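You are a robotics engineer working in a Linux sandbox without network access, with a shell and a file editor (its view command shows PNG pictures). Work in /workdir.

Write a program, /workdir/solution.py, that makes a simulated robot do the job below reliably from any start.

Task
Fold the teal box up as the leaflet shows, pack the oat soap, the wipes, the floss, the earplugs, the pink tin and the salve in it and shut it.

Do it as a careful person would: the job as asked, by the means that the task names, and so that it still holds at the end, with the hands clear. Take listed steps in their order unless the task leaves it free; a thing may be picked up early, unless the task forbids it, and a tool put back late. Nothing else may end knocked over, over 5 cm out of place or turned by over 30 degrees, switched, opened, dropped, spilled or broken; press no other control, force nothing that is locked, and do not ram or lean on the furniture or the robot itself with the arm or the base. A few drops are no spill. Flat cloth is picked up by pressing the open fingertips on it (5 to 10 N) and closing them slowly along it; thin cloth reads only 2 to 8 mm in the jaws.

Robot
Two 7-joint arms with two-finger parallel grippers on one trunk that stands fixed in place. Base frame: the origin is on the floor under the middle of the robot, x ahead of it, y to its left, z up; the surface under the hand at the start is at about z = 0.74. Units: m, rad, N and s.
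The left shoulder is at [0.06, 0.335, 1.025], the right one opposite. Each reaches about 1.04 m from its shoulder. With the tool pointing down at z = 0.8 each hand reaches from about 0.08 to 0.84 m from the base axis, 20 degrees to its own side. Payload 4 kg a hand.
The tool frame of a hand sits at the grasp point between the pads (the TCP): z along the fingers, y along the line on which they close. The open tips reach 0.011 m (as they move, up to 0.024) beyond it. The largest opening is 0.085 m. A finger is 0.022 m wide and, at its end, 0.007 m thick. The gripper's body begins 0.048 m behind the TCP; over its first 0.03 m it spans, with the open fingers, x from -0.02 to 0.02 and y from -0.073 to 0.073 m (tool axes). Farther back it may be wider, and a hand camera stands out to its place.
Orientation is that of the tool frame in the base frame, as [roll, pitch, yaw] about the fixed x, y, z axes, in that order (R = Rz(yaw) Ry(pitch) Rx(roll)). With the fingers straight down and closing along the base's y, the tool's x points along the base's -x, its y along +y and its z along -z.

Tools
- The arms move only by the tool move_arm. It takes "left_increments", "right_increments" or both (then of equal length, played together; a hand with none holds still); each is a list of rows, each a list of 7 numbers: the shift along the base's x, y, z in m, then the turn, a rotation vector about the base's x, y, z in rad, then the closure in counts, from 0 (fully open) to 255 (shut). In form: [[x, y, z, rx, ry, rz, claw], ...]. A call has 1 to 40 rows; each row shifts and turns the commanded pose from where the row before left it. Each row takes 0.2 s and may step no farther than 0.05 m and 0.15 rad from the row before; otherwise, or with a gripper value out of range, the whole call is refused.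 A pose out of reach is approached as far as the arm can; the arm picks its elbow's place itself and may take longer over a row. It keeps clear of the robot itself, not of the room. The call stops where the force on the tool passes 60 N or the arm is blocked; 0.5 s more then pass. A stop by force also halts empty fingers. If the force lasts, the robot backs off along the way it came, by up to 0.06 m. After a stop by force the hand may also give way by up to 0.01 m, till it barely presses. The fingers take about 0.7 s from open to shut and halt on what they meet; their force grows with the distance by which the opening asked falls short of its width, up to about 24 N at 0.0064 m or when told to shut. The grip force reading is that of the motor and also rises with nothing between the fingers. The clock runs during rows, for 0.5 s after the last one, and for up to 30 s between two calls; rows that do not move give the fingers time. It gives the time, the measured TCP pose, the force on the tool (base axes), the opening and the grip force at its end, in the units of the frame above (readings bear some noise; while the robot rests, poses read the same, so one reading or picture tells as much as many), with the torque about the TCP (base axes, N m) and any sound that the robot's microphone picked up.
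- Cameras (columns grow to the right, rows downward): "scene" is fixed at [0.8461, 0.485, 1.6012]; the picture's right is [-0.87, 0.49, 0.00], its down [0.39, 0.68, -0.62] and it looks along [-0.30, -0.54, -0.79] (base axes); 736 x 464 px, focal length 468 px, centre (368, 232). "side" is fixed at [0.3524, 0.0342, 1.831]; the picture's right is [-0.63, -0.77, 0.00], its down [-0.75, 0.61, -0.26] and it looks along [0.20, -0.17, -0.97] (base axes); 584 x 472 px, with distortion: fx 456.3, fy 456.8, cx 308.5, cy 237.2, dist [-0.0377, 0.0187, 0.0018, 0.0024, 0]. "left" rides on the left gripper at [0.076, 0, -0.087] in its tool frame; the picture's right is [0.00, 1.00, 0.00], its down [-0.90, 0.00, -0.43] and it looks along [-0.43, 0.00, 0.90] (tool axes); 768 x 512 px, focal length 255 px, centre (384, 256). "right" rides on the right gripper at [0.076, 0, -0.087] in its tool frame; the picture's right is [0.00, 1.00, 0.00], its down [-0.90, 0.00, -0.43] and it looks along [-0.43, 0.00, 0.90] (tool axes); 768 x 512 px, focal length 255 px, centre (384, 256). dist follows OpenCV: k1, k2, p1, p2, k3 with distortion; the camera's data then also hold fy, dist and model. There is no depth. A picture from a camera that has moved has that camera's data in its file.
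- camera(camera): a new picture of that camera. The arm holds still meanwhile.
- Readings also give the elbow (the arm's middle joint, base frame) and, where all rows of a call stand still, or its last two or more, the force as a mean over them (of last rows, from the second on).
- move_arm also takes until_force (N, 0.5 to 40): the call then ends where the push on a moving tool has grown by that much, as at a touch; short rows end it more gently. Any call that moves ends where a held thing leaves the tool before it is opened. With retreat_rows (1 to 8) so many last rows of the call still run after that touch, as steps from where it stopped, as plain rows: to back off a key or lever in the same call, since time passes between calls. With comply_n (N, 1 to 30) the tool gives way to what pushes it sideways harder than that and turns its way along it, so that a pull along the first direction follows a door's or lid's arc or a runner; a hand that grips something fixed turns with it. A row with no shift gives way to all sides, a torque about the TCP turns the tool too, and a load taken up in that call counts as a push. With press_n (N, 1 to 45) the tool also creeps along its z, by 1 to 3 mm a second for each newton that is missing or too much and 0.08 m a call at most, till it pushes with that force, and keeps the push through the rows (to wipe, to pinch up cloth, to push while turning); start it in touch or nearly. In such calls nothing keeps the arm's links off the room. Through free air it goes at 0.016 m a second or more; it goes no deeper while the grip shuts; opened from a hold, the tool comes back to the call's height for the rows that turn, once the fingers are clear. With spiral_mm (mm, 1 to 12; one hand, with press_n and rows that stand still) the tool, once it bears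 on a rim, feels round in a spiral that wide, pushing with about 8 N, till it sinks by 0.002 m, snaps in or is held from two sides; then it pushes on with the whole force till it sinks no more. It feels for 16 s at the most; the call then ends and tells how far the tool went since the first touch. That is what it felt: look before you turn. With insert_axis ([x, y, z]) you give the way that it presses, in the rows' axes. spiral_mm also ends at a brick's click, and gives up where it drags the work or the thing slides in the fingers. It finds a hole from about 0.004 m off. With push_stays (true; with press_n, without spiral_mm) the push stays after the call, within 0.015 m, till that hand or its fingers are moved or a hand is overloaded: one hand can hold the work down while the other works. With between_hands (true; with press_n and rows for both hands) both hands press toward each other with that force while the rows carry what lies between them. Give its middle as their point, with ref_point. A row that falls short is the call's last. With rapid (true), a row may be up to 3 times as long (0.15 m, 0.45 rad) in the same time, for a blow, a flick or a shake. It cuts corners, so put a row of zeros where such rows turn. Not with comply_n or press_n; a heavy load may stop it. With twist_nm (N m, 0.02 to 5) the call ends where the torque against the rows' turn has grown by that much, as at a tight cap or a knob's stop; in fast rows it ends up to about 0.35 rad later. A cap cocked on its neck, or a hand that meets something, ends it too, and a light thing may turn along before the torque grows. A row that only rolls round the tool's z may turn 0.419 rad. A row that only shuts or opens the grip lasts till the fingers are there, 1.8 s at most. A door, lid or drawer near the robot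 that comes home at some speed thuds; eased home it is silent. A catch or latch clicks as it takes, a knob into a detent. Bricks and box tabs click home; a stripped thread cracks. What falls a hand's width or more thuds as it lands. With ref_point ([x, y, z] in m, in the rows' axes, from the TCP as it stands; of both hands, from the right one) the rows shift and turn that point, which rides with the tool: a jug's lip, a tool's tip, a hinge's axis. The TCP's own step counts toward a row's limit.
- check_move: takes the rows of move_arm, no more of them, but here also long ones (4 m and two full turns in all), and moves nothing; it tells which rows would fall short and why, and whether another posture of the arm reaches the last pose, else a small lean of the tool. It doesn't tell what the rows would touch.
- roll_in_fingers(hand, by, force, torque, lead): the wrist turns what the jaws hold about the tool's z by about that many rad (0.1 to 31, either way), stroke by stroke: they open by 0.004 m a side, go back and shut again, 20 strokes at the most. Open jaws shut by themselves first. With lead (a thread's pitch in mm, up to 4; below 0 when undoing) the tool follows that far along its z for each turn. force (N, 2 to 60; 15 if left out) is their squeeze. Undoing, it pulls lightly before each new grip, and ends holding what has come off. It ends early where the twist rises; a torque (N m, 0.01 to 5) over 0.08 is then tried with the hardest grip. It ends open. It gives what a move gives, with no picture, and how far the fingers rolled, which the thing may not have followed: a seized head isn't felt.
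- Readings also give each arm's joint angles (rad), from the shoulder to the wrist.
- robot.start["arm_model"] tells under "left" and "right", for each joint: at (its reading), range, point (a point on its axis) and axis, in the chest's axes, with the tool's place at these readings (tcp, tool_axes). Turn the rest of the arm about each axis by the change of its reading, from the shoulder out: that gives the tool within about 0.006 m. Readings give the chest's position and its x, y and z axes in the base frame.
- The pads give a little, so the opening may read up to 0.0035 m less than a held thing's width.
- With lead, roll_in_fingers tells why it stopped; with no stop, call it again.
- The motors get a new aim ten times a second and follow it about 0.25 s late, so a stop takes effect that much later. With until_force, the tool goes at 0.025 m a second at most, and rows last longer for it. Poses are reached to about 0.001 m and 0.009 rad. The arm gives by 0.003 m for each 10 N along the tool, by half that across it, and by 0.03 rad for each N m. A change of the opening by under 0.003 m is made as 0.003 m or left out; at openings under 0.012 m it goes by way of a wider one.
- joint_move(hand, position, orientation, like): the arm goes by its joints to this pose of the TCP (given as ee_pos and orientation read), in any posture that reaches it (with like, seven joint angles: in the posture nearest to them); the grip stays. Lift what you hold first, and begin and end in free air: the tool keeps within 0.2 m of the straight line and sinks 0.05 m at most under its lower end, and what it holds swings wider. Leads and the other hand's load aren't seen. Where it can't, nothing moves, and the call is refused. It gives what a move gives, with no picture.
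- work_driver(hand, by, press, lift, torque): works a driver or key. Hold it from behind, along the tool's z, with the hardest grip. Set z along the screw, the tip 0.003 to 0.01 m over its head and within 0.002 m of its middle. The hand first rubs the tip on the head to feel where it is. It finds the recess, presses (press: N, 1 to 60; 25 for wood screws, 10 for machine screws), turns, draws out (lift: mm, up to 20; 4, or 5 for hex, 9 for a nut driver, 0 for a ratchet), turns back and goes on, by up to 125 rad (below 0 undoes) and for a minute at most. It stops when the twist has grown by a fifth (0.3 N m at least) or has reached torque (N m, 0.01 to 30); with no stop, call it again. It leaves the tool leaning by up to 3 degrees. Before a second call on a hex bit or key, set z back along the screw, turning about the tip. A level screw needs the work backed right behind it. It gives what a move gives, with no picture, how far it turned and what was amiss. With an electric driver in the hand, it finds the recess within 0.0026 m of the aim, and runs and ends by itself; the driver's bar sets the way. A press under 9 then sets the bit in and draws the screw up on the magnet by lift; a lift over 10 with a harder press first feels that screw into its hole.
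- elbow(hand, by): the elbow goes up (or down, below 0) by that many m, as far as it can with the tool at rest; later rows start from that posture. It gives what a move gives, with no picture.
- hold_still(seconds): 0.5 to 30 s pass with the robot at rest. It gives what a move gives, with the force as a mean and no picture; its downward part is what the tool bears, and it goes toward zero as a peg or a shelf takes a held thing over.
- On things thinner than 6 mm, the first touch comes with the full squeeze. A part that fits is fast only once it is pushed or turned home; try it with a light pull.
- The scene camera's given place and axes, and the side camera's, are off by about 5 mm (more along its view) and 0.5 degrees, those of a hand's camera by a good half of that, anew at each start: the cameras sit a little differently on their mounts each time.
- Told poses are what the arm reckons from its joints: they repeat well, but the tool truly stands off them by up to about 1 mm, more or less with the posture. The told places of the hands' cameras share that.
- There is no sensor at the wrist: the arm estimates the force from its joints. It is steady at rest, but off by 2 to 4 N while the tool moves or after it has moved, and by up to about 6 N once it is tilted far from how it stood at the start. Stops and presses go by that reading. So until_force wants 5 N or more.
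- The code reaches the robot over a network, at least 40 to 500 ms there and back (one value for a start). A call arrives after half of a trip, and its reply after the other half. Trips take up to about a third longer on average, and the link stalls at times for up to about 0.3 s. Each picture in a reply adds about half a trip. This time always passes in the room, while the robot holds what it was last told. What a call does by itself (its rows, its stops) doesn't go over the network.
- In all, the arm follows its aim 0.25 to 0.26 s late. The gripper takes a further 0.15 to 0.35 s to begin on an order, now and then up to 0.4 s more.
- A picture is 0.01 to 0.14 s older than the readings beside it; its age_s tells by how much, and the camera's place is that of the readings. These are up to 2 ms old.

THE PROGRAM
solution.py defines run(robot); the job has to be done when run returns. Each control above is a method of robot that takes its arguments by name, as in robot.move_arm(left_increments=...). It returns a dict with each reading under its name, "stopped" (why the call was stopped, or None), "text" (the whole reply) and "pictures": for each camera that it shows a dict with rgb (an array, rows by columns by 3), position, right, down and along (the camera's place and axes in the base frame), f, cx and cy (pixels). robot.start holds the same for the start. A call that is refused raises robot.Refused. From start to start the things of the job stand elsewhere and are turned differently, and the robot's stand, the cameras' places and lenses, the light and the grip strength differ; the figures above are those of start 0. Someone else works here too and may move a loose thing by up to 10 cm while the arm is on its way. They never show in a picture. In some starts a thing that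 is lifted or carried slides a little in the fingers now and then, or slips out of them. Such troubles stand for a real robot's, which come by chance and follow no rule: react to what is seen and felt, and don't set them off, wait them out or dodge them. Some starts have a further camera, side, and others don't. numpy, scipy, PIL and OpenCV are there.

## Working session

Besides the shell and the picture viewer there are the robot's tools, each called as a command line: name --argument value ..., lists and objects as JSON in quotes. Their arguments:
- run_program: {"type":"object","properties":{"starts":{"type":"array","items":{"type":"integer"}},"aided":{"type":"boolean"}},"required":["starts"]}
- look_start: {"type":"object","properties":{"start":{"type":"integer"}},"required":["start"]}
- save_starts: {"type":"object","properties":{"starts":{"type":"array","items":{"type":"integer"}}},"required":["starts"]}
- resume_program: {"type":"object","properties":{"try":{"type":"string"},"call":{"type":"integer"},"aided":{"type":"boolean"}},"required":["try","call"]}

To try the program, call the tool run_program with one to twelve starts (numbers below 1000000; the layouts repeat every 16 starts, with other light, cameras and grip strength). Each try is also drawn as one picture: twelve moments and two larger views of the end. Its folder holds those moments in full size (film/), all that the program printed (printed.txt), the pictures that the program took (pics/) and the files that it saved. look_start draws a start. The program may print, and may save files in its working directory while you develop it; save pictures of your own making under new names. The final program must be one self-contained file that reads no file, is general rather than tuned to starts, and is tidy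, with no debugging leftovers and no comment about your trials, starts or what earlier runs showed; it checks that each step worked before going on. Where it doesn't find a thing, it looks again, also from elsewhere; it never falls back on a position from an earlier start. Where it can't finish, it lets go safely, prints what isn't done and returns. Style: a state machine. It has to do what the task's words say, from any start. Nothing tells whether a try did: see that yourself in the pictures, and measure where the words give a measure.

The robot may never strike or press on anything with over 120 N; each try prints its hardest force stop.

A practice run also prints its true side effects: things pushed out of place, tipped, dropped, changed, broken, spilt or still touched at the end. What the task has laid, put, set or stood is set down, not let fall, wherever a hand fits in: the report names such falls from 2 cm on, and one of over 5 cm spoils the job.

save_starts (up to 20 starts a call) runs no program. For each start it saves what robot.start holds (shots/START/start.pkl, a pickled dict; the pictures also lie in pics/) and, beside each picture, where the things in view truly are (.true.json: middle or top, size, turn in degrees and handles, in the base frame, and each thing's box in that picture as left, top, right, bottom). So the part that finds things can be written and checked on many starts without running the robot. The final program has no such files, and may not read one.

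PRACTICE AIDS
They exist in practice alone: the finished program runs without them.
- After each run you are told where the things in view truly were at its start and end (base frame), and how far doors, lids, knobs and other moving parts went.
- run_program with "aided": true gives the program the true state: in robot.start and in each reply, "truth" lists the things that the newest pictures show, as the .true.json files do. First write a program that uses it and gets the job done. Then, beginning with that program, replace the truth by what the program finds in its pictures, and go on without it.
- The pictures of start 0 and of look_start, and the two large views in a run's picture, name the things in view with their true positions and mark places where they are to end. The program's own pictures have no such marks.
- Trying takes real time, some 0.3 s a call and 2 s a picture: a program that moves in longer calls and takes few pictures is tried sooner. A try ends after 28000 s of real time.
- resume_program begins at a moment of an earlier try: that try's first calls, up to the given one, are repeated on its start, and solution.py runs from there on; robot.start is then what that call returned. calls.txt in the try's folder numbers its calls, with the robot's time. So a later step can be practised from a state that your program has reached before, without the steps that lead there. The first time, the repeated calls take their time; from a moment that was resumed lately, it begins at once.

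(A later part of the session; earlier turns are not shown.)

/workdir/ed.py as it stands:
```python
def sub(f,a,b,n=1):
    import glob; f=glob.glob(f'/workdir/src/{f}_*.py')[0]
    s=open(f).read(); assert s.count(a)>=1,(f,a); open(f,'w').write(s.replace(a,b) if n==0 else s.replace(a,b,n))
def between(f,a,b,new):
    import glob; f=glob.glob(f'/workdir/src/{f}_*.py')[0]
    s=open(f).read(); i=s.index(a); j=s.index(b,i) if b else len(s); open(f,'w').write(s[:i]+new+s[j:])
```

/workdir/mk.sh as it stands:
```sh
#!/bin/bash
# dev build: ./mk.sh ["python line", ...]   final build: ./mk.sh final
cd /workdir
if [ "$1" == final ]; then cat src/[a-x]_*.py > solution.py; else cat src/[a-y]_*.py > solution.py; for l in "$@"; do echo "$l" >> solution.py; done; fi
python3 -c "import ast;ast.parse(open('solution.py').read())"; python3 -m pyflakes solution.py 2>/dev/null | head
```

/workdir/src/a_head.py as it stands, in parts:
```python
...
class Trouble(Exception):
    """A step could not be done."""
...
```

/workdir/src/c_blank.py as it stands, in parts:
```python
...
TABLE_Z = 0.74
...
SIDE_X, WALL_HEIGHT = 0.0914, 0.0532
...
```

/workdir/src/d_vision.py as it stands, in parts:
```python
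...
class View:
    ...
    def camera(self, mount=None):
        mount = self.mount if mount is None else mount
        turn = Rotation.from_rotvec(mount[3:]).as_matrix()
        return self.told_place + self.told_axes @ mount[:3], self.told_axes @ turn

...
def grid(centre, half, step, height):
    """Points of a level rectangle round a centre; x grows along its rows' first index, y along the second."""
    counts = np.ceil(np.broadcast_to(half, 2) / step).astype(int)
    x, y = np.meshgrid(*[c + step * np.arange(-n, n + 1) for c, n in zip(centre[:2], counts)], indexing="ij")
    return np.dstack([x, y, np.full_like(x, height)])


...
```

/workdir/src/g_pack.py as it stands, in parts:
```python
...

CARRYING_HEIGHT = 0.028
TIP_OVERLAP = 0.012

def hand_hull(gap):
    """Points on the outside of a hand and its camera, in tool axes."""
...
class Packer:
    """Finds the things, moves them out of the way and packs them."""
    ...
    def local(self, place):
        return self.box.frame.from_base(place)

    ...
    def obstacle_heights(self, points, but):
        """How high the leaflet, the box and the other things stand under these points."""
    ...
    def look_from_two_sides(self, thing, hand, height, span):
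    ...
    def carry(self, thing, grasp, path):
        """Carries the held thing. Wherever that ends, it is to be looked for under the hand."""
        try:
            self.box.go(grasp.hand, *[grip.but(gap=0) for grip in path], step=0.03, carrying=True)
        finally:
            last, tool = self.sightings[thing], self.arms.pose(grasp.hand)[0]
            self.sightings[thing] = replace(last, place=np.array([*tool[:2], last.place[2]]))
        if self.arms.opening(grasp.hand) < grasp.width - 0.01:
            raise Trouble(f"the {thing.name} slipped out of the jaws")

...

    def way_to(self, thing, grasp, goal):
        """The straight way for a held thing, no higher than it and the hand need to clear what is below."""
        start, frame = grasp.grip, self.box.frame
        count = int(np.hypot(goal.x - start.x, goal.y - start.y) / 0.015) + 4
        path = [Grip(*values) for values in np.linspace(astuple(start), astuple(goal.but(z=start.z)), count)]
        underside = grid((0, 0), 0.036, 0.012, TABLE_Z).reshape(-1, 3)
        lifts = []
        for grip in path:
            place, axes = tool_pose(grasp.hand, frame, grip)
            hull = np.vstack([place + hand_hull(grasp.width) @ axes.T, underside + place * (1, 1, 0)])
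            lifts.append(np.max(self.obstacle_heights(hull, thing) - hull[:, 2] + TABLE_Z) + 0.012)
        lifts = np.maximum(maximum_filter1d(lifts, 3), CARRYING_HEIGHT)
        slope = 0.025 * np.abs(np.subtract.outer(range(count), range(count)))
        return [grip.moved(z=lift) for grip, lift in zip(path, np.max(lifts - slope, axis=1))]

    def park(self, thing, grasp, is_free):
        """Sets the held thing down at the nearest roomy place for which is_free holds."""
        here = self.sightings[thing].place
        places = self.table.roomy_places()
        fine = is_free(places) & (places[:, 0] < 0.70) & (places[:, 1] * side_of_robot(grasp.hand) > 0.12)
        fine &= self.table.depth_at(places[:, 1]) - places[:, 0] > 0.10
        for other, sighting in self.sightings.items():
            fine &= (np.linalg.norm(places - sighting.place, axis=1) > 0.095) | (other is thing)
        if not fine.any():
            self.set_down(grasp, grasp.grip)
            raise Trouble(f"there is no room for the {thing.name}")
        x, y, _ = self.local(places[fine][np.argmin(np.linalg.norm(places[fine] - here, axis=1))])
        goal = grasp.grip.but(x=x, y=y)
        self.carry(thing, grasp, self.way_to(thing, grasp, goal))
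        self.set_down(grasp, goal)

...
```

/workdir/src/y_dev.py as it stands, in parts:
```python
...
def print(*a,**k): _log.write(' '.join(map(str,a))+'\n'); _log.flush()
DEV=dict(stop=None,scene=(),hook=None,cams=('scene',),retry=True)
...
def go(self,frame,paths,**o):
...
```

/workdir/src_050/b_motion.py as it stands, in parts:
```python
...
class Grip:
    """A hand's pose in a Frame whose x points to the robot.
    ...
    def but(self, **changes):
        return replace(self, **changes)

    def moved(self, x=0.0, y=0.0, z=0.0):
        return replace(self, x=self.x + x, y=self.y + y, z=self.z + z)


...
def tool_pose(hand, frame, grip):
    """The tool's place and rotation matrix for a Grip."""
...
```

run_program --starts '[100,102,103,104]'

```text
start 100: the program ran to its end; ended at 680 s after 337 calls; force stops 0; side effects: none; picture: runs/051_start100/film.png
truly, at the start (base frame, m): teal box middle [0.537, 0.04, 0.741], turned 20.0 degrees; oat soap middle [0.544, 0.443, 0.75], turned -64.0 degrees; teal box inside top [0.537, 0.042, 0.743], turned 20.0 degrees; wipes middle [0.634, 0.332, 0.749], turned 6.0 degrees; floss middle [0.732, 0.109, 0.748], turned 58.0 degrees; earplugs middle [0.685, -0.294, 0.75], turned -141.0 degrees; pink tin middle [0.567, -0.281, 0.749], turned -2.0 degrees; salve middle [0.485, -0.297, 0.749], turned -134.0 degrees; teal box right lid wing middle [0.567, 0.269, 0.741], turned to 0.0 degrees (shut 90.0, open 0.0); teal box lid middle [0.468, 0.229, 0.741], turned to -0.0 degrees (shut 90.0, open 0.0); teal box lid flap middle [0.436, 0.317, 0.741], turned to 0.0 degrees (shut 90.0, open 0.0); teal box right back ear middle [0.613, 0.177, 0.741], turned to 0.0 degrees (shut 90.0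, open 0.0); teal box back wall middle [0.502, 0.137, 0.741], turned to -0.0 degrees (shut 90.0, open 0.0); teal box left front ear middle [0.462, -0.097, 0.741], turned to -0.0 degrees (shut 90.0, open 0.0); teal box inner wall middle [0.593, -0.112, 0.741], turned to -0.0 degrees (shut 90.0, open 0.0); teal box left lid wing middle [0.366, 0.195, 0.741], turned to 0.0 degrees (shut 90.0, open 0.0)
truly, at the end (base frame, m): teal box middle [0.535, -0.068, 0.741], turned 3.0 degrees; oat soap middle [0.494, -0.093, 0.753], turned 5.0 degrees; teal box inside top [0.535, -0.066, 0.743], turned 3.0 degrees; wipes middle [0.534, -0.036, 0.752], turned 2.0 degrees; floss middle [0.48, -0.04, 0.751], turned 3.0 degrees; earplugs middle [0.548, -0.085, 0.753], turned -177.0 degrees; pink tin middle [0.587, -0.029, 0.752], turned -3.0 degrees; salve middle [0.592, -0.085, 0.752], turned -132.0 degrees; teal box wall top middle [0.539, -0.141, 0.795], turned to 90.4 degrees (shut 90.0, open 0.0); teal box front wall middle [0.539, -0.144, 0.768], turned to 89.5 degrees (shut 90.0, open 0.0); teal box left front ear middle [0.478, -0.144, 0.767], turned to 89.6 degrees (shut 90.0, open 0.0); teal box inner wall middle [0.539, -0.137, 0.768], turned to 88.8 degrees (shut 90.0, open 0.0); teal box lid flap middle [0.539, -0.133, 0.769], turned to 86.2 degrees (shut 90.0, open 0.0); teal box right front ear middle [0.601, -0.138, 0.767], turned to 89.6 degrees (shut 90.0, open 0.0); teal box back wall middle [0.531, 0.01, 0.768], turned to 87.7 degrees (shut 90.0, open 0.0); teal box lid middle [0.535, -0.061, 0.793], turned to 93.5 degrees (shut 90.0, open 0.0)
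truly, parts that move: teal box right lid wing turns from 90 (shut) to 0 (open) degrees: 0 at the start, 0 to 172 on the way, 89.4 at the end; teal box lid turns from 90 (shut) to 0 (open) degrees: -0 at the start, -0.3 to 93.5 on the way, 93.5 at the end; teal box lid flap turns from 90 (shut) to 0 (open) degrees: 0 at the start, 0 to 107.3 on the way, 86.2 at the end; teal box right back ear turns from 90 (shut) to 0 (open) degrees: 0 at the start, -24.8 to 172 on the way, 89.5 at the end; teal box back wall turns from 90 (shut) to 0 (open) degrees: -0 at the start, -0.1 to 90.5 on the way, 87.7 at the end; teal box left front ear turns from 90 (shut) to 0 (open) degrees: -0 at the start, -33.2 to 170.3 on the way, 89.6 at the end; teal box inner wall turns from 90 (shut) to 0 (open) degrees: -0 at the start, -0 to 140.1 on the way, 88.8 at the end; teal box left lid wing turns from 90 (shut) to 0 (open) degrees: 0 at the start, 0 to 172 on the way, 89.4 at the end
The box is folded, packed and shut.

start 102: the program ran to its end; ended at 655 s after 327 calls; force stops 0; side effects: none; picture: runs/051_start102/film.png
truly, at the start (base frame, m): teal box middle [0.551, 0.095, 0.741], turned -175.0 degrees; oat soap middle [0.517, 0.387, 0.75], turned 79.0 degrees; teal box inside top [0.552, 0.094, 0.743], turned -175.0 degrees; wipes middle [0.439, 0.405, 0.749], turned -79.0 degrees; floss middle [0.675, 0.506, 0.748], turned 134.0 degrees; earplugs middle [0.732, -0.172, 0.75], turned -146.0 degrees; pink tin middle [0.446, -0.336, 0.749], turned 17.0 degrees; salve middle [0.616, -0.322, 0.749], turned -49.0 degrees; teal box lid middle [0.568, -0.105, 0.741], turned to 0.0 degrees (shut 90.0, open 0.0); teal box right lid wing middle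 [0.462, -0.118, 0.741], turned to 0.0 degrees (shut 90.0, open 0.0); teal box back wall middle [0.56, -0.008, 0.741], turned to -0.0 degrees (shut 90.0, open 0.0); teal box right back ear middle [0.442, -0.017, 0.741], turned to 0.0 degrees (shut 90.0, open 0.0); teal box lid flap middle [0.576, -0.198, 0.741], turned to 0.0 degrees (shut 90.0, open 0.0); teal box inner wall middle [0.538, 0.257, 0.741], turned to -0.0 degrees (shut 90.0, open 0.0); teal box wall top middle [0.54, 0.228, 0.741], turned to -0.0 degrees (shut 90.0, open 0.0); teal box left lid wing middle [0.676, -0.099, 0.741], turned to 0.0 degrees (shut 90.0, open 0.0)
truly, at the end (base frame, m): teal box middle [0.474, 0.084, 0.741], turned -179.0 degrees; oat soap middle [0.429, 0.108, 0.753], turned -1.0 degrees; teal box inside top [0.474, 0.083, 0.743], turned -179.0 degrees; wipes middle [0.474, 0.052, 0.752], turned 1.0 degrees; floss middle [0.422, 0.054, 0.751], turned -179.0 degrees; earplugs middle [0.486, 0.106, 0.753], turned -179.0 degrees; pink tin middle [0.528, 0.047, 0.752], turned 18.0 degrees; salve middle [0.535, 0.105, 0.752], turned -47.0 degrees; teal box wall top middle [0.473, 0.158, 0.794], turned to 91.3 degrees (shut 90.0, open 0.0); teal box front wall middle [0.472, 0.161, 0.768], turned to 89.5 degrees (shut 90.0, open 0.0); teal box right front ear middle [0.41, 0.157, 0.768], turned to 89.6 degrees (shut 90.0, open 0.0); teal box inner wall middle [0.473, 0.154, 0.768], turned to 88.0 degrees (shut 90.0, open 0.0); teal box lid flap middle [0.473, 0.15, 0.77], turned to 86.4 degrees (shut 90.0, open 0.0); teal box left front ear middle [0.535, 0.159, 0.768], turned to 89.6 degrees (shut 90.0, open 0.0); teal box back wall middle [0.476, 0.007, 0.768], turned to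 87.7 degrees (shut 90.0, open 0.0); teal box right back ear middle [0.414, 0.01, 0.768], turned to 89.5 degrees (shut 90.0, open 0.0)
truly, parts that move: teal box lid turns from 90 (shut) to 0 (open) degrees: 0 at the start, -0.1 to 93.4 on the way, 93.4 at the end; teal box right lid wing turns from 90 (shut) to 0 (open) degrees: 0 at the start, 0 to 172 on the way, 88.8 at the end; teal box back wall turns from 90 (shut) to 0 (open) degrees: -0 at the start, -0.2 to 90.5 on the way, 87.7 at the end; teal box right back ear turns from 90 (shut) to 0 (open) degrees: 0 at the start, -32.2 to 172 on the way, 89.5 at the end; teal box lid flap turns from 90 (shut) to 0 (open) degrees: 0 at the start, 0 to 107 on the way, 86.4 at the end; teal box inner wall turns from 90 (shut) to 0 (open) degrees: -0 at the start, -0 to 138.3 on the way, 88 at the end; teal box wall top turns from 90 (shut) to 0 (open) degrees: -0 at the start, -0.1 to 93.6 on the way, 91.3 at the end; teal box left lid wing turns from 90 (shut) to 0 (open) degrees: 0 at the start, 0 to 172 on the way, 88.8 at the end
The box is folded, packed and shut.

start 103: the program ran to its end; ended at 647 s after 341 calls; force stops 0; side effects: none; picture: runs/051_start103/film.png
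truly, at the start (base frame, m): teal box middle [0.54, 0.004, 0.741], turned 159.0 degrees; oat soap middle [0.552, 0.424, 0.75], turned 107.0 degrees; teal box inside top [0.539, 0.003, 0.743], turned 159.0 degrees; wipes middle [0.537, 0.269, 0.749], turned -50.0 degrees; floss middle [0.604, 0.349, 0.748], turned 76.0 degrees; earplugs middle [0.568, -0.413, 0.75], turned -106.0 degrees; pink tin middle [0.596, -0.323, 0.749], turned 158.0 degrees; salve middle [0.715, -0.18, 0.749], turned -9.0 degrees; teal box lid middle [0.469, -0.184, 0.741], turned to 0.0 degrees (shut 90.0, open 0.0); teal box right front ear middle [0.465, 0.142, 0.741], turned to -0.0 degrees (shut 90.0, open 0.0); teal box back wall middle [0.503, -0.092, 0.741], turned to -0.0 degrees (shut 90.0, open 0.0); teal box left lid wing middle [0.568, -0.225, 0.741], turned to 0.0 degrees (shut 90.0, open 0.0); teal box left back ear middle [0.614, -0.133, 0.741], turned to 0.0 degrees (shut 90.0, open 0.0); teal box inner wall middle [0.597, 0.157, 0.741], turned to -0.0 degrees (shut 90.0, open 0.0); teal box wall top middle [0.587, 0.129, 0.741], turned to -0.0 degrees (shut 90.0, open 0.0); teal box front wall middle [0.576, 0.101, 0.741], turned to -0.0 degrees (shut 90.0, open 0.0)
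truly, at the end (base frame, m): teal box middle [0.537, 0.076, 0.741], turned 177.0 degrees; oat soap middle [0.495, 0.102, 0.753], turned 175.0 degrees; teal box inside top [0.537, 0.074, 0.743], turned 177.0 degrees; wipes middle [0.537, 0.042, 0.752], turned -4.0 degrees; floss middle [0.483, 0.049, 0.751], turned -3.0 degrees; salve middle [0.596, 0.093, 0.752], turned -10.0 degrees; teal box wall top middle [0.541, 0.149, 0.795], turned to 88.4 degrees (shut 90.0, open 0.0); teal box front wall middle [0.541, 0.153, 0.768], turned to 89.5 degrees (shut 90.0, open 0.0); teal box right front ear middle [0.479, 0.153, 0.768], turned to 89.6 degrees (shut 90.0, open 0.0); teal box inner wall middle [0.541, 0.145, 0.769], turned to 90.8 degrees (shut 90.0, open 0.0); teal box lid flap middle [0.54, 0.141, 0.77], turned to 86.5 degrees (shut 90.0, open 0.0); teal box left front ear middle [0.603, 0.146, 0.768], turned to 89.6 degrees (shut 90.0, open 0.0); teal box back wall middle [0.532, -0.002, 0.768], turned to 87.7 degrees (shut 90.0, open 0.0); teal box right back ear middle [0.47, 0.006, 0.768], turned to 89.6 degrees (shut 90.0, open 0.0); teal box lid middle [0.536, 0.069, 0.793], turned to 93.2 degrees (shut 90.0, open 0.0); teal box left back ear middle [0.595, -0.001, 0.768], turned to 89.6 degrees (shut 90.0, open 0.0)
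truly, parts that move: teal box lid turns from 90 (shut) to 0 (open) degrees: 0 at the start, -0.1 to 93.2 on the way, 93.2 at the end; teal box right front ear turns from 90 (shut) to 0 (open) degrees: -0 at the start, -33 to 172 on the way, 89.6 at the end; teal box back wall turns from 90 (shut) to 0 (open) degrees: -0 at the start, -0.1 to 90.4 on the way, 87.7 at the end; teal box left lid wing turns from 90 (shut) to 0 (open) degrees: 0 at the start, 0 to 172 on the way, 88.5 at the end; teal box left back ear turns from 90 (shut) to 0 (open) degrees: 0 at the start, -29.4 to 172 on the way, 89.6 at the end; teal box inner wall turns from 90 (shut) to 0 (open) degrees: -0 at the start, -0 to 140 on the way, 90.8 at the end; teal box wall top turns from 90 (shut) to 0 (open) degrees: -0 at the start, -0.2 to 90.8 on the way, 88.4 at the end; teal box front wall turns from 90 (shut) to 0 (open) degrees: -0 at the start, -0.1 to 90.6 on the way, 89.5 at the end
Failed to move the things that are in the way: cannot see the pink tin in the same place as before
The box is folded, packed and shut.

start 104: the program ran to its end; ended at 776 s after 374 calls; force stops 0; side effects: none; picture: runs/051_start104/film.png
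truly, at the start (base frame, m): teal box middle [0.479, 0.194, 0.741], turned 149.0 degrees; oat soap middle [0.559, 0.444, 0.75], turned -121.0 degrees; teal box inside top [0.478, 0.193, 0.743], turned 149.0 degrees; wipes middle [0.735, 0.228, 0.749], turned -37.0 degrees; floss middle [0.647, 0.532, 0.748], turned 64.0 degrees; earplugs middle [0.594, -0.223, 0.75], turned 131.0 degrees; pink tin middle [0.45, -0.316, 0.749], turned -134.0 degrees; salve middle [0.482, -0.146, 0.749], turned 68.0 degrees; teal box inner wall middle [0.563, 0.333, 0.741], turned to -0.0 degrees (shut 90.0, open 0.0); teal box wall top middle [0.548, 0.308, 0.741], turned to -0.0 degrees (shut 90.0, open 0.0); teal box right front ear middle [0.431, 0.343, 0.741], turned to -0.0 degrees (shut 90.0, open 0.0); teal box front wall middle [0.533, 0.283, 0.741], turned to -0.0 degrees (shut 90.0, open 0.0); teal box left lid wing middle [0.464, -0.036, 0.741], turned to 0.0 degrees (shut 90.0, open 0.0); teal box left back ear middle [0.527, 0.046, 0.741], turned to 0.0 degrees (shut 90.0, open 0.0); teal box right side middle [0.378, 0.256, 0.741], turned to 0.0 degrees (shut 90.0, open 0.0); teal box left front ear middle [0.633, 0.221, 0.741], turned to -0.0 degrees (shut 90.0, open 0.0)
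truly, at the end (base frame, m): teal box middle [0.513, 0.087, 0.741], turned 179.0 degrees; oat soap middle [0.469, 0.112, 0.753], turned 178.0 degrees; teal box inside top [0.513, 0.086, 0.743], turned 179.0 degrees; wipes middle [0.513, 0.054, 0.752], turned -1.0 degrees; floss middle [0.46, 0.058, 0.751], turned 0.0 degrees; earplugs middle [0.526, 0.107, 0.753], turned 180.0 degrees; pink tin middle [0.569, 0.049, 0.752], turned -134.0 degrees; salve middle [0.571, 0.104, 0.752], turned 69.0 degrees; teal box wall top middle [0.514, 0.161, 0.794], turned to 91.8 degrees (shut 90.0, open 0.0); teal box front wall middle [0.514, 0.164, 0.768], turned to 89.5 degrees (shut 90.0, open 0.0); teal box right front ear middle [0.453, 0.161, 0.767], turned to 89.6 degrees (shut 90.0, open 0.0); teal box inner wall middle [0.514, 0.157, 0.768], turned to 87.4 degrees (shut 90.0, open 0.0); teal box lid flap middle [0.514, 0.153, 0.77], turned to 86.3 degrees (shut 90.0, open 0.0); teal box left front ear middle [0.576, 0.16, 0.767], turned to 89.6 degrees (shut 90.0, open 0.0); teal box back wall middle [0.513, 0.01, 0.768], turned to 87.7 degrees (shut 90.0, open 0.0); teal box right back ear middle [0.451, 0.015, 0.767], turned to 89.5 degrees (shut 90.0, open 0.0)
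truly, parts that move: teal box inner wall turns from 90 (shut) to 0 (open) degrees: -0 at the start, -0 to 140.5 on the way, 87.4 at the end; teal box wall top turns from 90 (shut) to 0 (open) degrees: -0 at the start, -1.2 to 93.8 on the way, 91.8 at the end; teal box right front ear turns from 90 (shut) to 0 (open) degrees: -0 at the start, -32.3 to 171.5 on the way, 89.6 at the end; teal box front wall turns from 90 (shut) to 0 (open) degrees: -0 at the start, -0.1 to 90.7 on the way, 89.5 at the end; teal box left lid wing turns from 90 (shut) to 0 (open) degrees: 0 at the start, 0 to 172 on the way, 89.7 at the end; teal box left back ear turns from 90 (shut) to 0 (open) degrees: 0 at the start, -29.1 to 172 on the way, 89.5 at the end; teal box right side turns from 90 (shut) to 0 (open) degrees: 0 at the start, 0 to 149.3 on the way, 91.2 at the end; teal box left front ear turns from 90 (shut) to 0 (open) degrees: -0 at the start, -29.2 to 172 on the way, 89.6 at the end
Failed to pack the things: a hand did not get where it was sent: stopped in row 27 (left hand): the held thing left the tool; the commanded pose is now the measured one
The box is folded, packed and shut.
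```

```bash
cd /workdir && ls runs/051_start103 runs/051_start103/pics | tail -22; tail -30 runs/051_start103/calls.txt | cut -c1-150
```

```text
334_right.json
334_right.png
336_right.json
336_right.png
338_right.json
338_right.png
348_right.json
348_right.png
351_right.json
351_right.png
353_right.json
353_right.png
355_right.json
355_right.png
365_right.json
365_right.png
368_left.json
368_left.png
385_left.json
385_left.png
386_right.json
386_right.png
312 579.5 s camera
313 580.9 s move_arm
314 582.3 s move_arm
315 583.8 s move_arm
316 589.9 s move_arm
317 593.0 s move_arm
318 594.4 s move_arm
319 595.6 s move_arm
320 597.9 s move_arm
321 598.0 s camera
322 601.1 s move_arm
323 603.1 s move_arm
324 603.1 s camera
325 608.2 s move_arm
326 609.6 s move_arm
327 616.2 s move_arm
328 618.0 s move_arm
329 620.0 s move_arm
330 622.2 s move_arm
331 627.3 s move_arm
332 628.1 s move_arm
333 631.5 s move_arm
334 633.4 s move_arm
335 636.0 s move_arm
336 638.1 s move_arm
337 639.9 s move_arm
338 642.1 s move_arm
339 646.3 s move_arm
340 646.4 s camera
341 646.5 s camera
```

```bash
cd /workdir && cat > fin.py <<'EOF'
# montage per run: last look into the box before shutting + last film moment
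import sys,glob,cv2,numpy as np,os
rows=[]
for d in sorted(sum([glob.glob(f'runs/{a}_*') for a in sys.argv[1:]],[])):
    p=sorted(glob.glob(d+'/pics/*.png'),key=lambda f:int(os.path.basename(f).split('_')[0]))
    a=cv2.resize(cv2.imread(p[-3])[30:250,274:494],(260,260),interpolation=cv2.INTER_CUBIC)
    f=cv2.imread(d+'/film.png'); b=cv2.resize(f[400:600,1000:1240],(312,260),interpolation=cv2.INTER_CUBIC)
    im=np.hstack([a,b]); cv2.putText(im,d[5:],(3,14),0,.5,(0,0,255),2); rows.append(im)
while len(rows)%2: rows.append(rows[0]*0)
cv2.imwrite('v/a.png',np.vstack([np.hstack(rows[i:i+2]) for i in range(0,len(rows),2)]))
EOF
python3 fin.py 051
```

```text
(no output)
```

View /workdir/v/a.png

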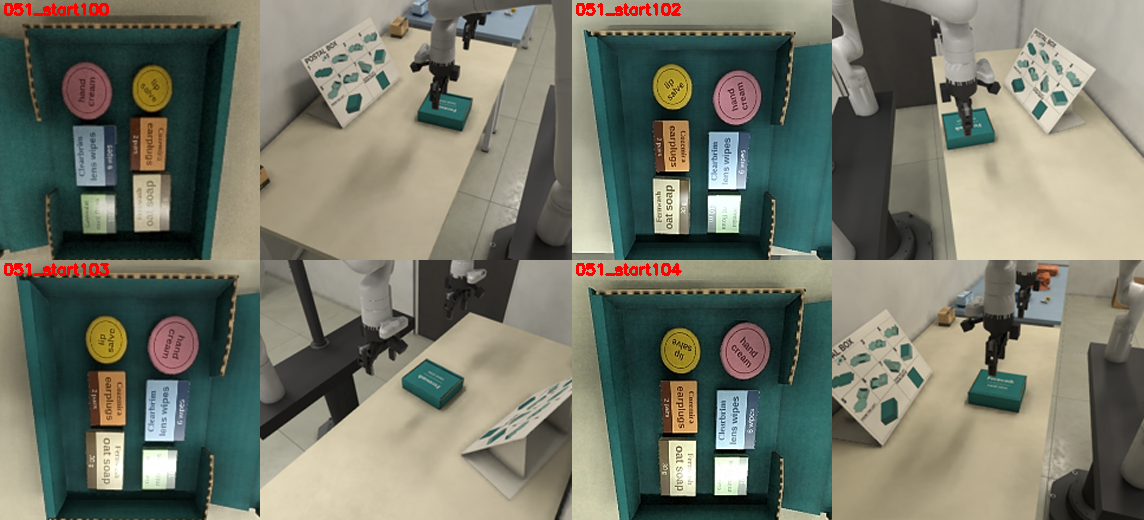

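```bash
cd /workdir && cat > pm.py <<'EOF'
import sys,glob,cv2,numpy as np,os
d=glob.glob(f'runs/{sys.argv[1]}*')[0]; a,b=map(int,sys.argv[2].split(':')); nc=int(sys.argv[3]) if len(sys.argv)>3 else 4
p=[f for f in sorted(glob.glob(d+'/pics/*.png'),key=lambda f:int(os.path.basename(f).split('_')[0])) if a<=int(os.path.basename(f).split('_')[0])<=b]
ims=[]
for f in p:
    im=cv2.resize(cv2.imread(f)[:320,104:664],(336,192),interpolation=cv2.INTER_AREA); cv2.putText(im,os.path.basename(f)[:-4],(3,14),0,.5,(0,0,255),2); ims.append(im)
while len(ims)%nc: ims.append(ims[0]*0)
cv2.imwrite('v/a.png',np.vstack([np.hstack(ims[i:i+nc]) for i in range(0,len(ims),nc)]))
EOF
ls runs/051_start104/pics/*.png | xargs -n1 basename | tail -36 | tr '\n' ' '; python3 pm.py 051_start104 285:372
```

```text
246_left.png 247_right.png 251_right.png 268_right.png 276_left.png 285_left.png 288_left.png 290_left.png 293_left.png 302_left.png 305_left.png 308_left.png 310_left.png 319_left.png 323_left.png 325_left.png 327_left.png 338_left.png 340_left.png 343_left.png 352_left.png 355_right.png 357_right.png 359_right.png 369_right.png 372_right.png 374_right.png 376_right.png 386_right.png 389_right.png 391_right.png 393_right.png 403_right.png 406_left.png 423_left.png 424_right.png 
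```

View /workdir/v/a.png

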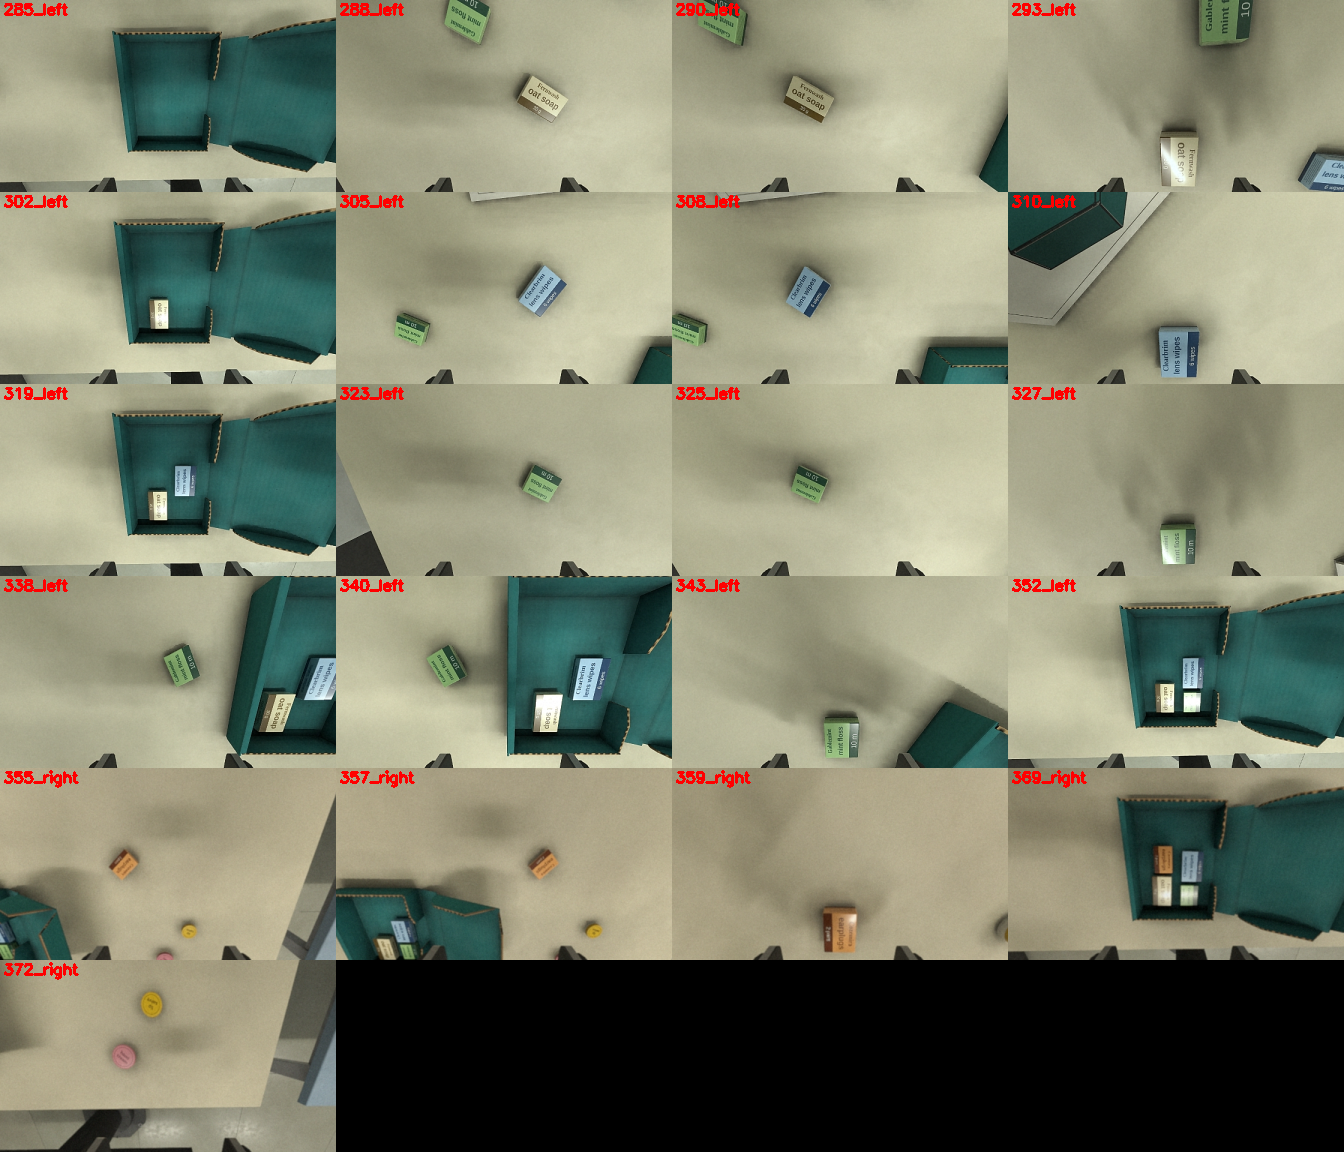

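```bash
cd /workdir && cat >> src/y_dev.py <<'EOF'

DEV['drop']={}
_carry=Packer.carry
def carry(self,thing,grasp,path):
    off=DEV['drop'].get(thing.name)
    if off is not None and abs(path[-1].x-thing.slot[0])+abs(path[-1].y-thing.slot[1])<.001:
        del DEV['drop'][thing.name]
        A=np.array([astuple(g) for g in path]); t=np.linspace(0,len(A)-1,400); F=np.array([np.interp(t,range(len(A)),c) for c in A.T]).T
        sd=np.maximum(np.abs(F[:,0])-SIDE_X,np.abs(F[:,1])-.075); k=int(np.argmax(sd<=off)) if (sd<=off).any() else 399
        cut=path[:int(t[k])+1]+[Grip(*F[k])]
        _carry(self,thing,grasp,cut); self.box.go(grasp.hand,cut[-1].but(gap=grasp.width+.008),cut[-1].but(gap=grasp.width+.008)); self.held=None
        self.arms.robot.camera(camera='scene'); tr=SPY.T[thing.name]
        print('The DROP',thing.name,'at',F[k,:3].round(3),'->',self.local(tr['centre']).round(3),'yaw',tr['yaw'],'tilt',tr['tilt'])
        raise Trouble('injected slip')
    return _carry(self,thing,grasp,path)
Packer.carry=carry
EOF
./mk.sh "DEV['drop']={'oat soap':-.03}"
```

```text
(no output)
```

run_program --starts '[27]' --aided true

```text
start 27: the program ran to its end; ended at 598 s after 314 calls; force stops 0; side effects: mini soap was dropped, not set down; oat soap was let fall 6 cm into its place; picture: runs/052_start27/film.png
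truly, at the start (base frame, m): teal box middle [0.553, 0.138, 0.741], turned 169.0 degrees; oat soap middle [0.579, 0.385, 0.75], turned -61.0 degrees; teal box inside top [0.553, 0.137, 0.743], turned 169.0 degrees; wipes middle [0.684, 0.425, 0.749], turned 105.0 degrees; floss middle [0.486, 0.482, 0.748], turned 98.0 degrees; earplugs middle [0.718, -0.15, 0.75], turned -82.0 degrees; pink tin middle [0.72, -0.292, 0.749], turned 131.0 degrees; salve middle [0.711, -0.382, 0.749], turned -178.0 degrees; teal box inner wall middle [0.585, 0.298, 0.741], turned to -0.0 degrees (shut 90.0, open 0.0); teal box lid middle [0.514, -0.059, 0.741], turned to 0.0 degrees (shut 90.0, open 0.0); teal box wall top middle [0.579, 0.269, 0.741], turned to -0.0 degrees (shut 90.0, open 0.0); teal box lid flap middle [0.496, -0.151, 0.741], turned to 0.0 degrees (shut 90.0, open 0.0); teal box left lid wing middle [0.619, -0.083, 0.741], turned to 0.0 degrees (shut 90.0, open 0.0); teal box right front ear middle [0.458, 0.262, 0.741], turned to -0.0 degrees (shut 90.0, open 0.0); teal box front wall middle [0.573, 0.24, 0.741], turned to -0.0 degrees (shut 90.0, open 0.0); teal box back wall middle [0.533, 0.037, 0.741], turned to -0.0 degrees (shut 90.0, open 0.0)
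truly, at the end (base frame, m): teal box middle [0.521, 0.077, 0.741], turned 178.0 degrees; oat soap middle [0.486, 0.122, 0.753], turned -6.0 degrees; teal box inside top [0.521, 0.075, 0.743], turned 178.0 degrees; wipes middle [0.525, 0.064, 0.752], turned 178.0 degrees; floss middle [0.468, 0.052, 0.751], turned 178.0 degrees; earplugs middle [0.536, 0.101, 0.753], turned -3.0 degrees; pink tin middle [0.577, 0.039, 0.752], turned 133.0 degrees; teal box wall top middle [0.524, 0.15, 0.794], turned to 91.3 degrees (shut 90.0, open 0.0); teal box front wall middle [0.524, 0.154, 0.768], turned to 89.5 degrees (shut 90.0, open 0.0); teal box right front ear middle [0.462, 0.152, 0.767], turned to 89.6 degrees (shut 90.0, open 0.0); teal box inner wall middle [0.523, 0.146, 0.768], turned to 87.9 degrees (shut 90.0, open 0.0); teal box lid flap middle [0.523, 0.142, 0.769], turned to 86.2 degrees (shut 90.0, open 0.0); teal box left front ear middle [0.585, 0.148, 0.768], turned to 89.6 degrees (shut 90.0, open 0.0); teal box lid middle [0.521, 0.07, 0.793], turned to 93.6 degrees (shut 90.0, open 0.0); teal box back wall middle [0.518, -0.001, 0.768], turned to 87.7 degrees (shut 90.0, open 0.0); teal box right back ear middle [0.456, 0.006, 0.767], turned to 89.5 degrees (shut 90.0, open 0.0)
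truly, parts that move: teal box inner wall turns from 90 (shut) to 0 (open) degrees: -0 at the start, -0 to 139.5 on the way, 87.9 at the end; teal box lid turns from 90 (shut) to 0 (open) degrees: 0 at the start, -0.4 to 93.6 on the way, 93.6 at the end; teal box wall top turns from 90 (shut) to 0 (open) degrees: -0 at the start, -0.1 to 93.4 on the way, 91.3 at the end; teal box lid flap turns from 90 (shut) to 0 (open) degrees: 0 at the start, 0 to 104.9 on the way, 86.2 at the end; teal box left lid wing turns from 90 (shut) to 0 (open) degrees: 0 at the start, 0 to 172 on the way, 89.2 at the end; teal box right front ear turns from 90 (shut) to 0 (open) degrees: -0 at the start, -33.9 to 170.7 on the way, 89.6 at the end; teal box front wall turns from 90 (shut) to 0 (open) degrees: -0 at the start, -0.1 to 90.7 on the way, 89.5 at the end; teal box back wall turns from 90 (shut) to 0 (open) degrees: -0 at the start, -0.1 to 90.5 on the way, 87.7 at the end
```

```bash
cd /workdir && ./sm; ./ll | grep -A22 'DROP'; ./ll | grep '^=='
```

```text
#### runs/052_start27
  pack@186  >> JUMP 198 oat soap [0.492 0.131 0.818] [0.492 0.132 0.753] -8.0 -6.0 tilt 0 d [0.09 0.36]
  pack@186 The DROP oat soap at [0.038 -0.045 0.076] -> [0.037 -0.045 0.013] yaw -6.0 tilt 0
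  pack@186 ! injected slip
  pack@203  >> JUMP 211 teal box [0.527 0.086 0.741] [0.52 0.07 0.741] 178.0 178.0 tilt 0 d [0.07 0.32]
  pack@244  >> 256 stopped in row 2 (right hand): the force on the tool changed by as much as was asked; the commanded pose now lies on the row's line, as far al
  shut@292  >> 307 stopped in row 5 (left hand): the held thing left the tool; the commanded pose is now the measured one
  shut@292 The box is folded, packed and shut.
   END 314 598 (521,077) 178 bw=88 fw=90 iw=88 lfe=90 l=94 lf=86 rbe=90 rfe=90 wt=91
   END oat s [37 -44] 13 wipes [-4 13] 12 floss [52 27] 11 earpl [-14 -25] 13 pink [-57 36] 12 salve [-56 -20] 12
The DROP oat soap at [0.038 -0.045 0.076] -> [0.037 -0.045 0.013] yaw -6.0 tilt 0
Failed to pack the things: injected slip
== pack call 203 t 394 (527,086) 178 fw=90 iw=87 llw=89 lf=50 rfe=90 rlw=88 wt=92
 # see oat soap [0.493 0.1316 0.75] 174 0.02 sc 1.05 err [1. -0. -3.] tilt 0
 209 draw_to_slot:6 l e[0 0 0] F[0 1 0] g0 (527,086) 178 fw=90 iw=87 lfe=90 lf=50 rbe=90 rfe=90 rs=91 wt=92
 210 draw_to_slot:7 l e[0 0 0] F[0 1 1] g0 (527,086) 178 fw=90 iw=87 lfe=90 lf=50 rbe=90 rfe=90 rs=91 wt=92
 >> JUMP 211 teal box [0.527 0.086 0.741] [0.52 0.07 0.741] 178.0 178.0 tilt 0 d [0.07 0.32]
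 211 draw_to_slot:8 l e[1 0 0] F[0 -2 2] g0 (52,07) 178 fw=90 iw=87 lfe=90 ls=91 rbe=90 rfe=90 rs=91 wt=92
 212 draw_to_slot:9 l e[0 0 0] F[0 -1 0] g0 (52,07) 178 fw=90 iw=87 lfe=90 lf=50 rbe=90 rfe=90 rs=91 wt=92
== pack call 212 t 405 (52,07) 178 fw=90 iw=87 lfe=90 lf=50 rbe=90 rfe=90 rs=91 wt=92
 # see wipes [0.686 0.425 0.749] 105 0.018 sc 1.38 err [2. 0. 0.] tilt 0
 218 pick:4 l e[0 1 -1] F[0 0 1] g85 (52,07) 178 bw=30 lbe=89 lfe=90 llw=89 lf=50 rbe=90 rlw=88
 # see wipes [0.685 0.425 0.749] 105 0.018 sc 1.38 err [1. 0. 0.] tilt 0
 220 pick:8 l e[0 0 0] F[0 1 0] g62 (52,07) 178 bw=30 lbe=89 lfe=90 llw=89 lf=50 rbe=90 rlw=88
 221 pick:9 l e[0 0 0] F[-1 0 0] g62 (52,07) 178 bw=30 lbe=89 lfe=90 llw=89 lf=50 rbe=90 rlw=88
 222 pick:10 l e[0 0 1] F[-1 0 0] g37 (52,07) 178 bw=30 lbe=89 lfe=90 llw=89 lf=50 rbe=90 rlw=88
 223 carry:3 l e[0 -2 0] F[-1 0 -1] g37 (52,07) 178 bw=30 fw=90 iw=87 lbe=89 ls=91 rbe=90 rs=91 wt=92
 225 set_down:8 l e[0 -1 0] F[0 0 0] g46 (52,07) 178 bw=30 fw=90 iw=87 lbe=89 ls=91 rbe=90 rs=91 wt=92
 226 set_down:10 l e[0 -2 1] F[-1 0 -1] g46 (52,07) 178 bw=30 fw=90 iw=87 lbe=89 ls=91 rbe=90 rs=91 wt=92
 227 locate_walls:4 l e[0 -2 1] F[-1 0 0] g85 (52,07) 178 iw=87 llw=89 lf=50 rfe=90 rlw=88 rs=91 wt=92
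 # fit 1 z [0.5224 0.0703 177.7798] 1.0 err [-2.3 -0.4] -0.2
 # see wipes [0.527 0.057 0.752] 177 0.018 sc 1.45 err [2. -1. 0.] tilt 0
== pack call 228 t 434 (52,07) 178 iw=87 llw=89 lf=50 rfe=90 rlw=88 rs=91 wt=92
== get_ready call 0 t 0 (553,138) 169 
== survey call 2 t 18 (553,138) 169 
== make_room call 8 t 20 (553,138) 169 
== make_room call 22 t 48 (553,138) 169 
== place_blank call 22 t 48 (553,138) 169 
== place_blank call 34 t 63 (528,086) 178 
== calibrate call 37 t 66 (528,086) 178 
== sides call 49 t 80 (528,086) 178 
== ears call 71 t 123 (527,086) 179 lbe=-15 ls=75 rbe=-21 rs=76
== front_wall call 99 t 181 (527,086) 179 lbe=89 lfe=89 ls=64 rbe=90 rfe=88 rs=65
== lid_flaps call 149 t 282 (527,086) 178 fw=90 iw=87 lfe=90 rfe=90 wt=92
== back_wall call 175 t 334 (527,086) 178 lbe=87 llw=89 lf=50 rbe=88 rlw=88 rs=91
== pack call 186 t 369 (527,086) 178 llw=89 lf=50 rbe=90 rfe=90 rlw=88 rs=91 wt=92
== pack call 203 t 394 (527,086) 178 fw=90 iw=87 llw=89 lf=50 rfe=90 rlw=88 wt=92
== pack call 212 t 405 (52,07) 178 fw=90 iw=87 lfe=90 lf=50 rbe=90 rfe=90 rs=91 wt=92
== pack call 228 t 434 (52,07) 178 iw=87 llw=89 lf=50 rfe=90 rlw=88 rs=91 wt=92
== pack call 244 t 464 (52,07) 178 llw=89 lf=50 rbe=90 rfe=90 rlw=88 rs=91 wt=92
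== pack call 260 t 494 (52,07) 178 fw=90 iw=87 lbe=89 rbe=90 rfe=90 rlw=88 rs=91 wt=92
== pack call 276 t 521 (52,07) 178 fw=90 iw=87 lfe=90 rbe=90 rfe=90 rlw=88 rs=91 wt=92
== pack call 292 t 550 (52,07) 178 fw=90 iw=87 lfe=90 rbe=90 rfe=90 rlw=88 rs=91 wt=92
== shut call 292 t 550 (52,07) 178 fw=90 iw=87 lfe=90 rbe=90 rfe=90 rlw=88 rs=91 wt=92
```

```bash
cd /workdir && python3 - <<'EOF'
from ed import *
between('g','    def way_to(','    def park(','''    def way_to(self, thing, grasp, goal):
        """The straight way for a held thing, no higher than it and the hand need to clear what is below."""
        start, frame = grasp.grip, self.box.frame
        count = int(max(np.hypot(goal.x - start.x, goal.y - start.y) / STRIDE, abs(goal.spin - start.spin) / 6)) + 2
        path = [Grip(*values) for values in np.linspace(astuple(start), astuple(goal.but(z=start.z)), count)]
        underside = grid((0, 0), 0.036, 0.012, TABLE_Z).reshape(-1, 3)
        lifts = []
        for grip in path:
            place, axes = tool_pose(grasp.hand, frame, grip)
            hull = np.vstack([place + hand_hull(grasp.width) @ axes.T, underside + place * (1, 1, 0)])
            lifts.append(np.max(self.obstacle_heights(hull, thing) - hull[:, 2] + TABLE_Z) + 0.012)
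        lifts = np.maximum(maximum_filter1d(lifts, 3), CARRYING_HEIGHT)
        slope = STRIDE * np.abs(np.subtract.outer(range(count), range(count)))
        path = [grip.moved(z=lift) for grip, lift in zip(path, np.max(lifts - slope, axis=1))]
        return [*path, path[-1], goal.moved(z=CARRYING_HEIGHT)]

''')
sub('g','CARRYING_HEIGHT = 0.028\n','CARRYING_HEIGHT, STRIDE = 0.028, 0.03\n')
sub('g','step=0.03, carrying=True','step=1.5 * STRIDE, carrying=True')
s=open('src/y_dev.py').read(); i=s.index("DEV['drop']={}")
s=s[:i]+'''DEV['drop']={}; DEV['recover']=True
_carry=Packer.carry
def carry(self,thing,grasp,path):
    off=DEV['drop'].get(thing.name)
    if off is not None and abs(path[-1].x-thing.slot[0])+abs(path[-1].y-thing.slot[1])<.001:
        del DEV['drop'][thing.name]
        A=np.array([astuple(g) for g in path]); t=np.linspace(0,len(A)-1,400); F=np.array([np.interp(t,range(len(A)),c) for c in A.T]).T
        sd=np.maximum(np.abs(F[:,0])-SIDE_X,np.abs(F[:,1])-.075); k=int(np.argmax(sd<=off)) if (sd<=off).any() else 399
        cut=path[:int(t[k])+1]+[Grip(*F[k])]
        _carry(self,thing,grasp,cut); self.box.go(grasp.hand,*[cut[-1].but(gap=grasp.width+.008)]*3); self.held=None
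        self.arms.robot.camera(camera='scene'); tr=SPY.T[thing.name]
        print('The DROP',thing.name,'at',F[k,:3].round(3),'->',self.local(tr['centre']).round(3),'yaw',tr['yaw'],'tilt',tr['tilt'])
        if not DEV['recover']:
            self.box.go(grasp.hand,cut[-1].but(gap=.05,z=.22)); self.look_from_two_sides(thing,grasp.hand,.13,.11); self.packed.add(thing)
        raise Trouble('injected slip')
    return _carry(self,thing,grasp,path)
Packer.carry=carry
'''
open('src/y_dev.py','w').write(s)
EOF
./mk.sh "DEV['drop']={'oat soap':-.012,'wipes':0.008,'floss':-.06,'earplugs':.09,'pink tin':.02,'salve':-.005}; DEV['recover']=False; DEV['stop']='shut'"
```

```text
(no output)
```

resume_program --try "runs/052_start27" --call 186 --aided true

```text
start 27: the program ran to its end; ended at 483 s after 89 calls; force stops 0; side effects: mini wipes was dropped, not set down; mini plugs was dropped, not set down; mini soap was dropped, not set down; oat soap was let fall 5 cm into its place; wipes was let fall 7 cm into its place; floss was let fall 3 cm into its place; picture: runs/053_start27/film.png
truly, at the start (base frame, m): teal box middle [0.553, 0.138, 0.741], turned 169.0 degrees; oat soap middle [0.579, 0.385, 0.75], turned -61.0 degrees; teal box inside top [0.553, 0.137, 0.743], turned 169.0 degrees; wipes middle [0.684, 0.425, 0.749], turned 105.0 degrees; floss middle [0.486, 0.482, 0.748], turned 98.0 degrees; earplugs middle [0.718, -0.15, 0.75], turned -82.0 degrees; pink tin middle [0.72, -0.292, 0.749], turned 131.0 degrees; salve middle [0.711, -0.382, 0.749], turned -178.0 degrees; teal box inner wall middle [0.585, 0.298, 0.741], turned to -0.0 degrees (shut 90.0, open 0.0); teal box lid middle [0.514, -0.059, 0.741], turned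 to 0.0 degrees (shut 90.0, open 0.0); teal box wall top middle [0.579, 0.269, 0.741], turned to -0.0 degrees (shut 90.0, open 0.0); teal box lid flap middle [0.496, -0.151, 0.741], turned to 0.0 degrees (shut 90.0, open 0.0); teal box left lid wing middle [0.619, -0.083, 0.741], turned to 0.0 degrees (shut 90.0, open 0.0); teal box right front ear middle [0.458, 0.262, 0.741], turned to -0.0 degrees (shut 90.0, open 0.0); teal box front wall middle [0.573, 0.24, 0.741], turned to -0.0 degrees (shut 90.0, open 0.0); teal box back wall middle [0.533, 0.037, 0.741], turned to -0.0 degrees (shut 90.0, open 0.0)
truly, at the end (base frame, m): teal box middle [0.527, 0.086, 0.741], turned 178.0 degrees; oat soap middle [0.491, 0.137, 0.761], turned -5.0 degrees; teal box inside top [0.527, 0.084, 0.743], turned 178.0 degrees; wipes middle [0.592, 0.212, 0.749], turned 174.0 degrees; floss middle [0.473, 0.058, 0.751], turned 179.0 degrees; earplugs middle [0.547, -0.005, 0.768], turned -67.0 degrees; pink tin middle [0.72, -0.292, 0.749], turned 131.0 degrees; salve middle [0.711, -0.382, 0.749], turned -178.0 degrees; teal box left lid wing middle [0.608, -0.099, 0.817], turned to 88.2 degrees (shut 90.0, open 0.0); teal box lid middle [0.52, -0.102, 0.797], turned to -0.5 degrees (shut 90.0, open 0.0); teal box right lid wing middle [0.433, -0.093, 0.817], turned to 88.4 degrees (shut 90.0, open 0.0); teal box lid flap middle [0.517, -0.171, 0.85], turned to 50.3 degrees (shut 90.0, open 0.0); teal box left back ear middle [0.586, 0.01, 0.767], turned to 88.9 degrees (shut 90.0, open 0.0); teal box right back ear middle [0.463, 0.015, 0.767], turned to 89.6 degrees (shut 90.0, open 0.0); teal box back wall middle [0.523, -0.014, 0.754], turned to 26.8 degrees (shut 90.0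, open 0.0); teal box wall top middle [0.53, 0.16, 0.794], turned to 91.9 degrees (shut 90.0, open 0.0)
truly, parts that move: teal box inner wall turns from 90 (shut) to 0 (open) degrees: -0 at the start, -0 to 139.5 on the way, 87.3 at the end; teal box lid turns from 90 (shut) to 0 (open) degrees: 0 at the start, -0.5 to 0.1 on the way, -0.5 at the end; teal box wall top turns from 90 (shut) to 0 (open) degrees: -0 at the start, -0.1 to 93.4 on the way, 91.9 at the end; teal box lid flap turns from 90 (shut) to 0 (open) degrees: 0 at the start, 0 to 101.9 on the way, 50.3 at the end; teal box left lid wing turns from 90 (shut) to 0 (open) degrees: 0 at the start, 0 to 172 on the way, 88.2 at the end; teal box right front ear turns from 90 (shut) to 0 (open) degrees: -0 at the start, -33.9 to 170.7 on the way, 89.6 at the end; teal box front wall turns from 90 (shut) to 0 (open) degrees: -0 at the start, -0.1 to 90.7 on the way, 89.5 at the end; teal box back wall turns from 90 (shut) to 0 (open) degrees: -0 at the start, -0.1 to 88.3 on the way, 26.8 at the end
```

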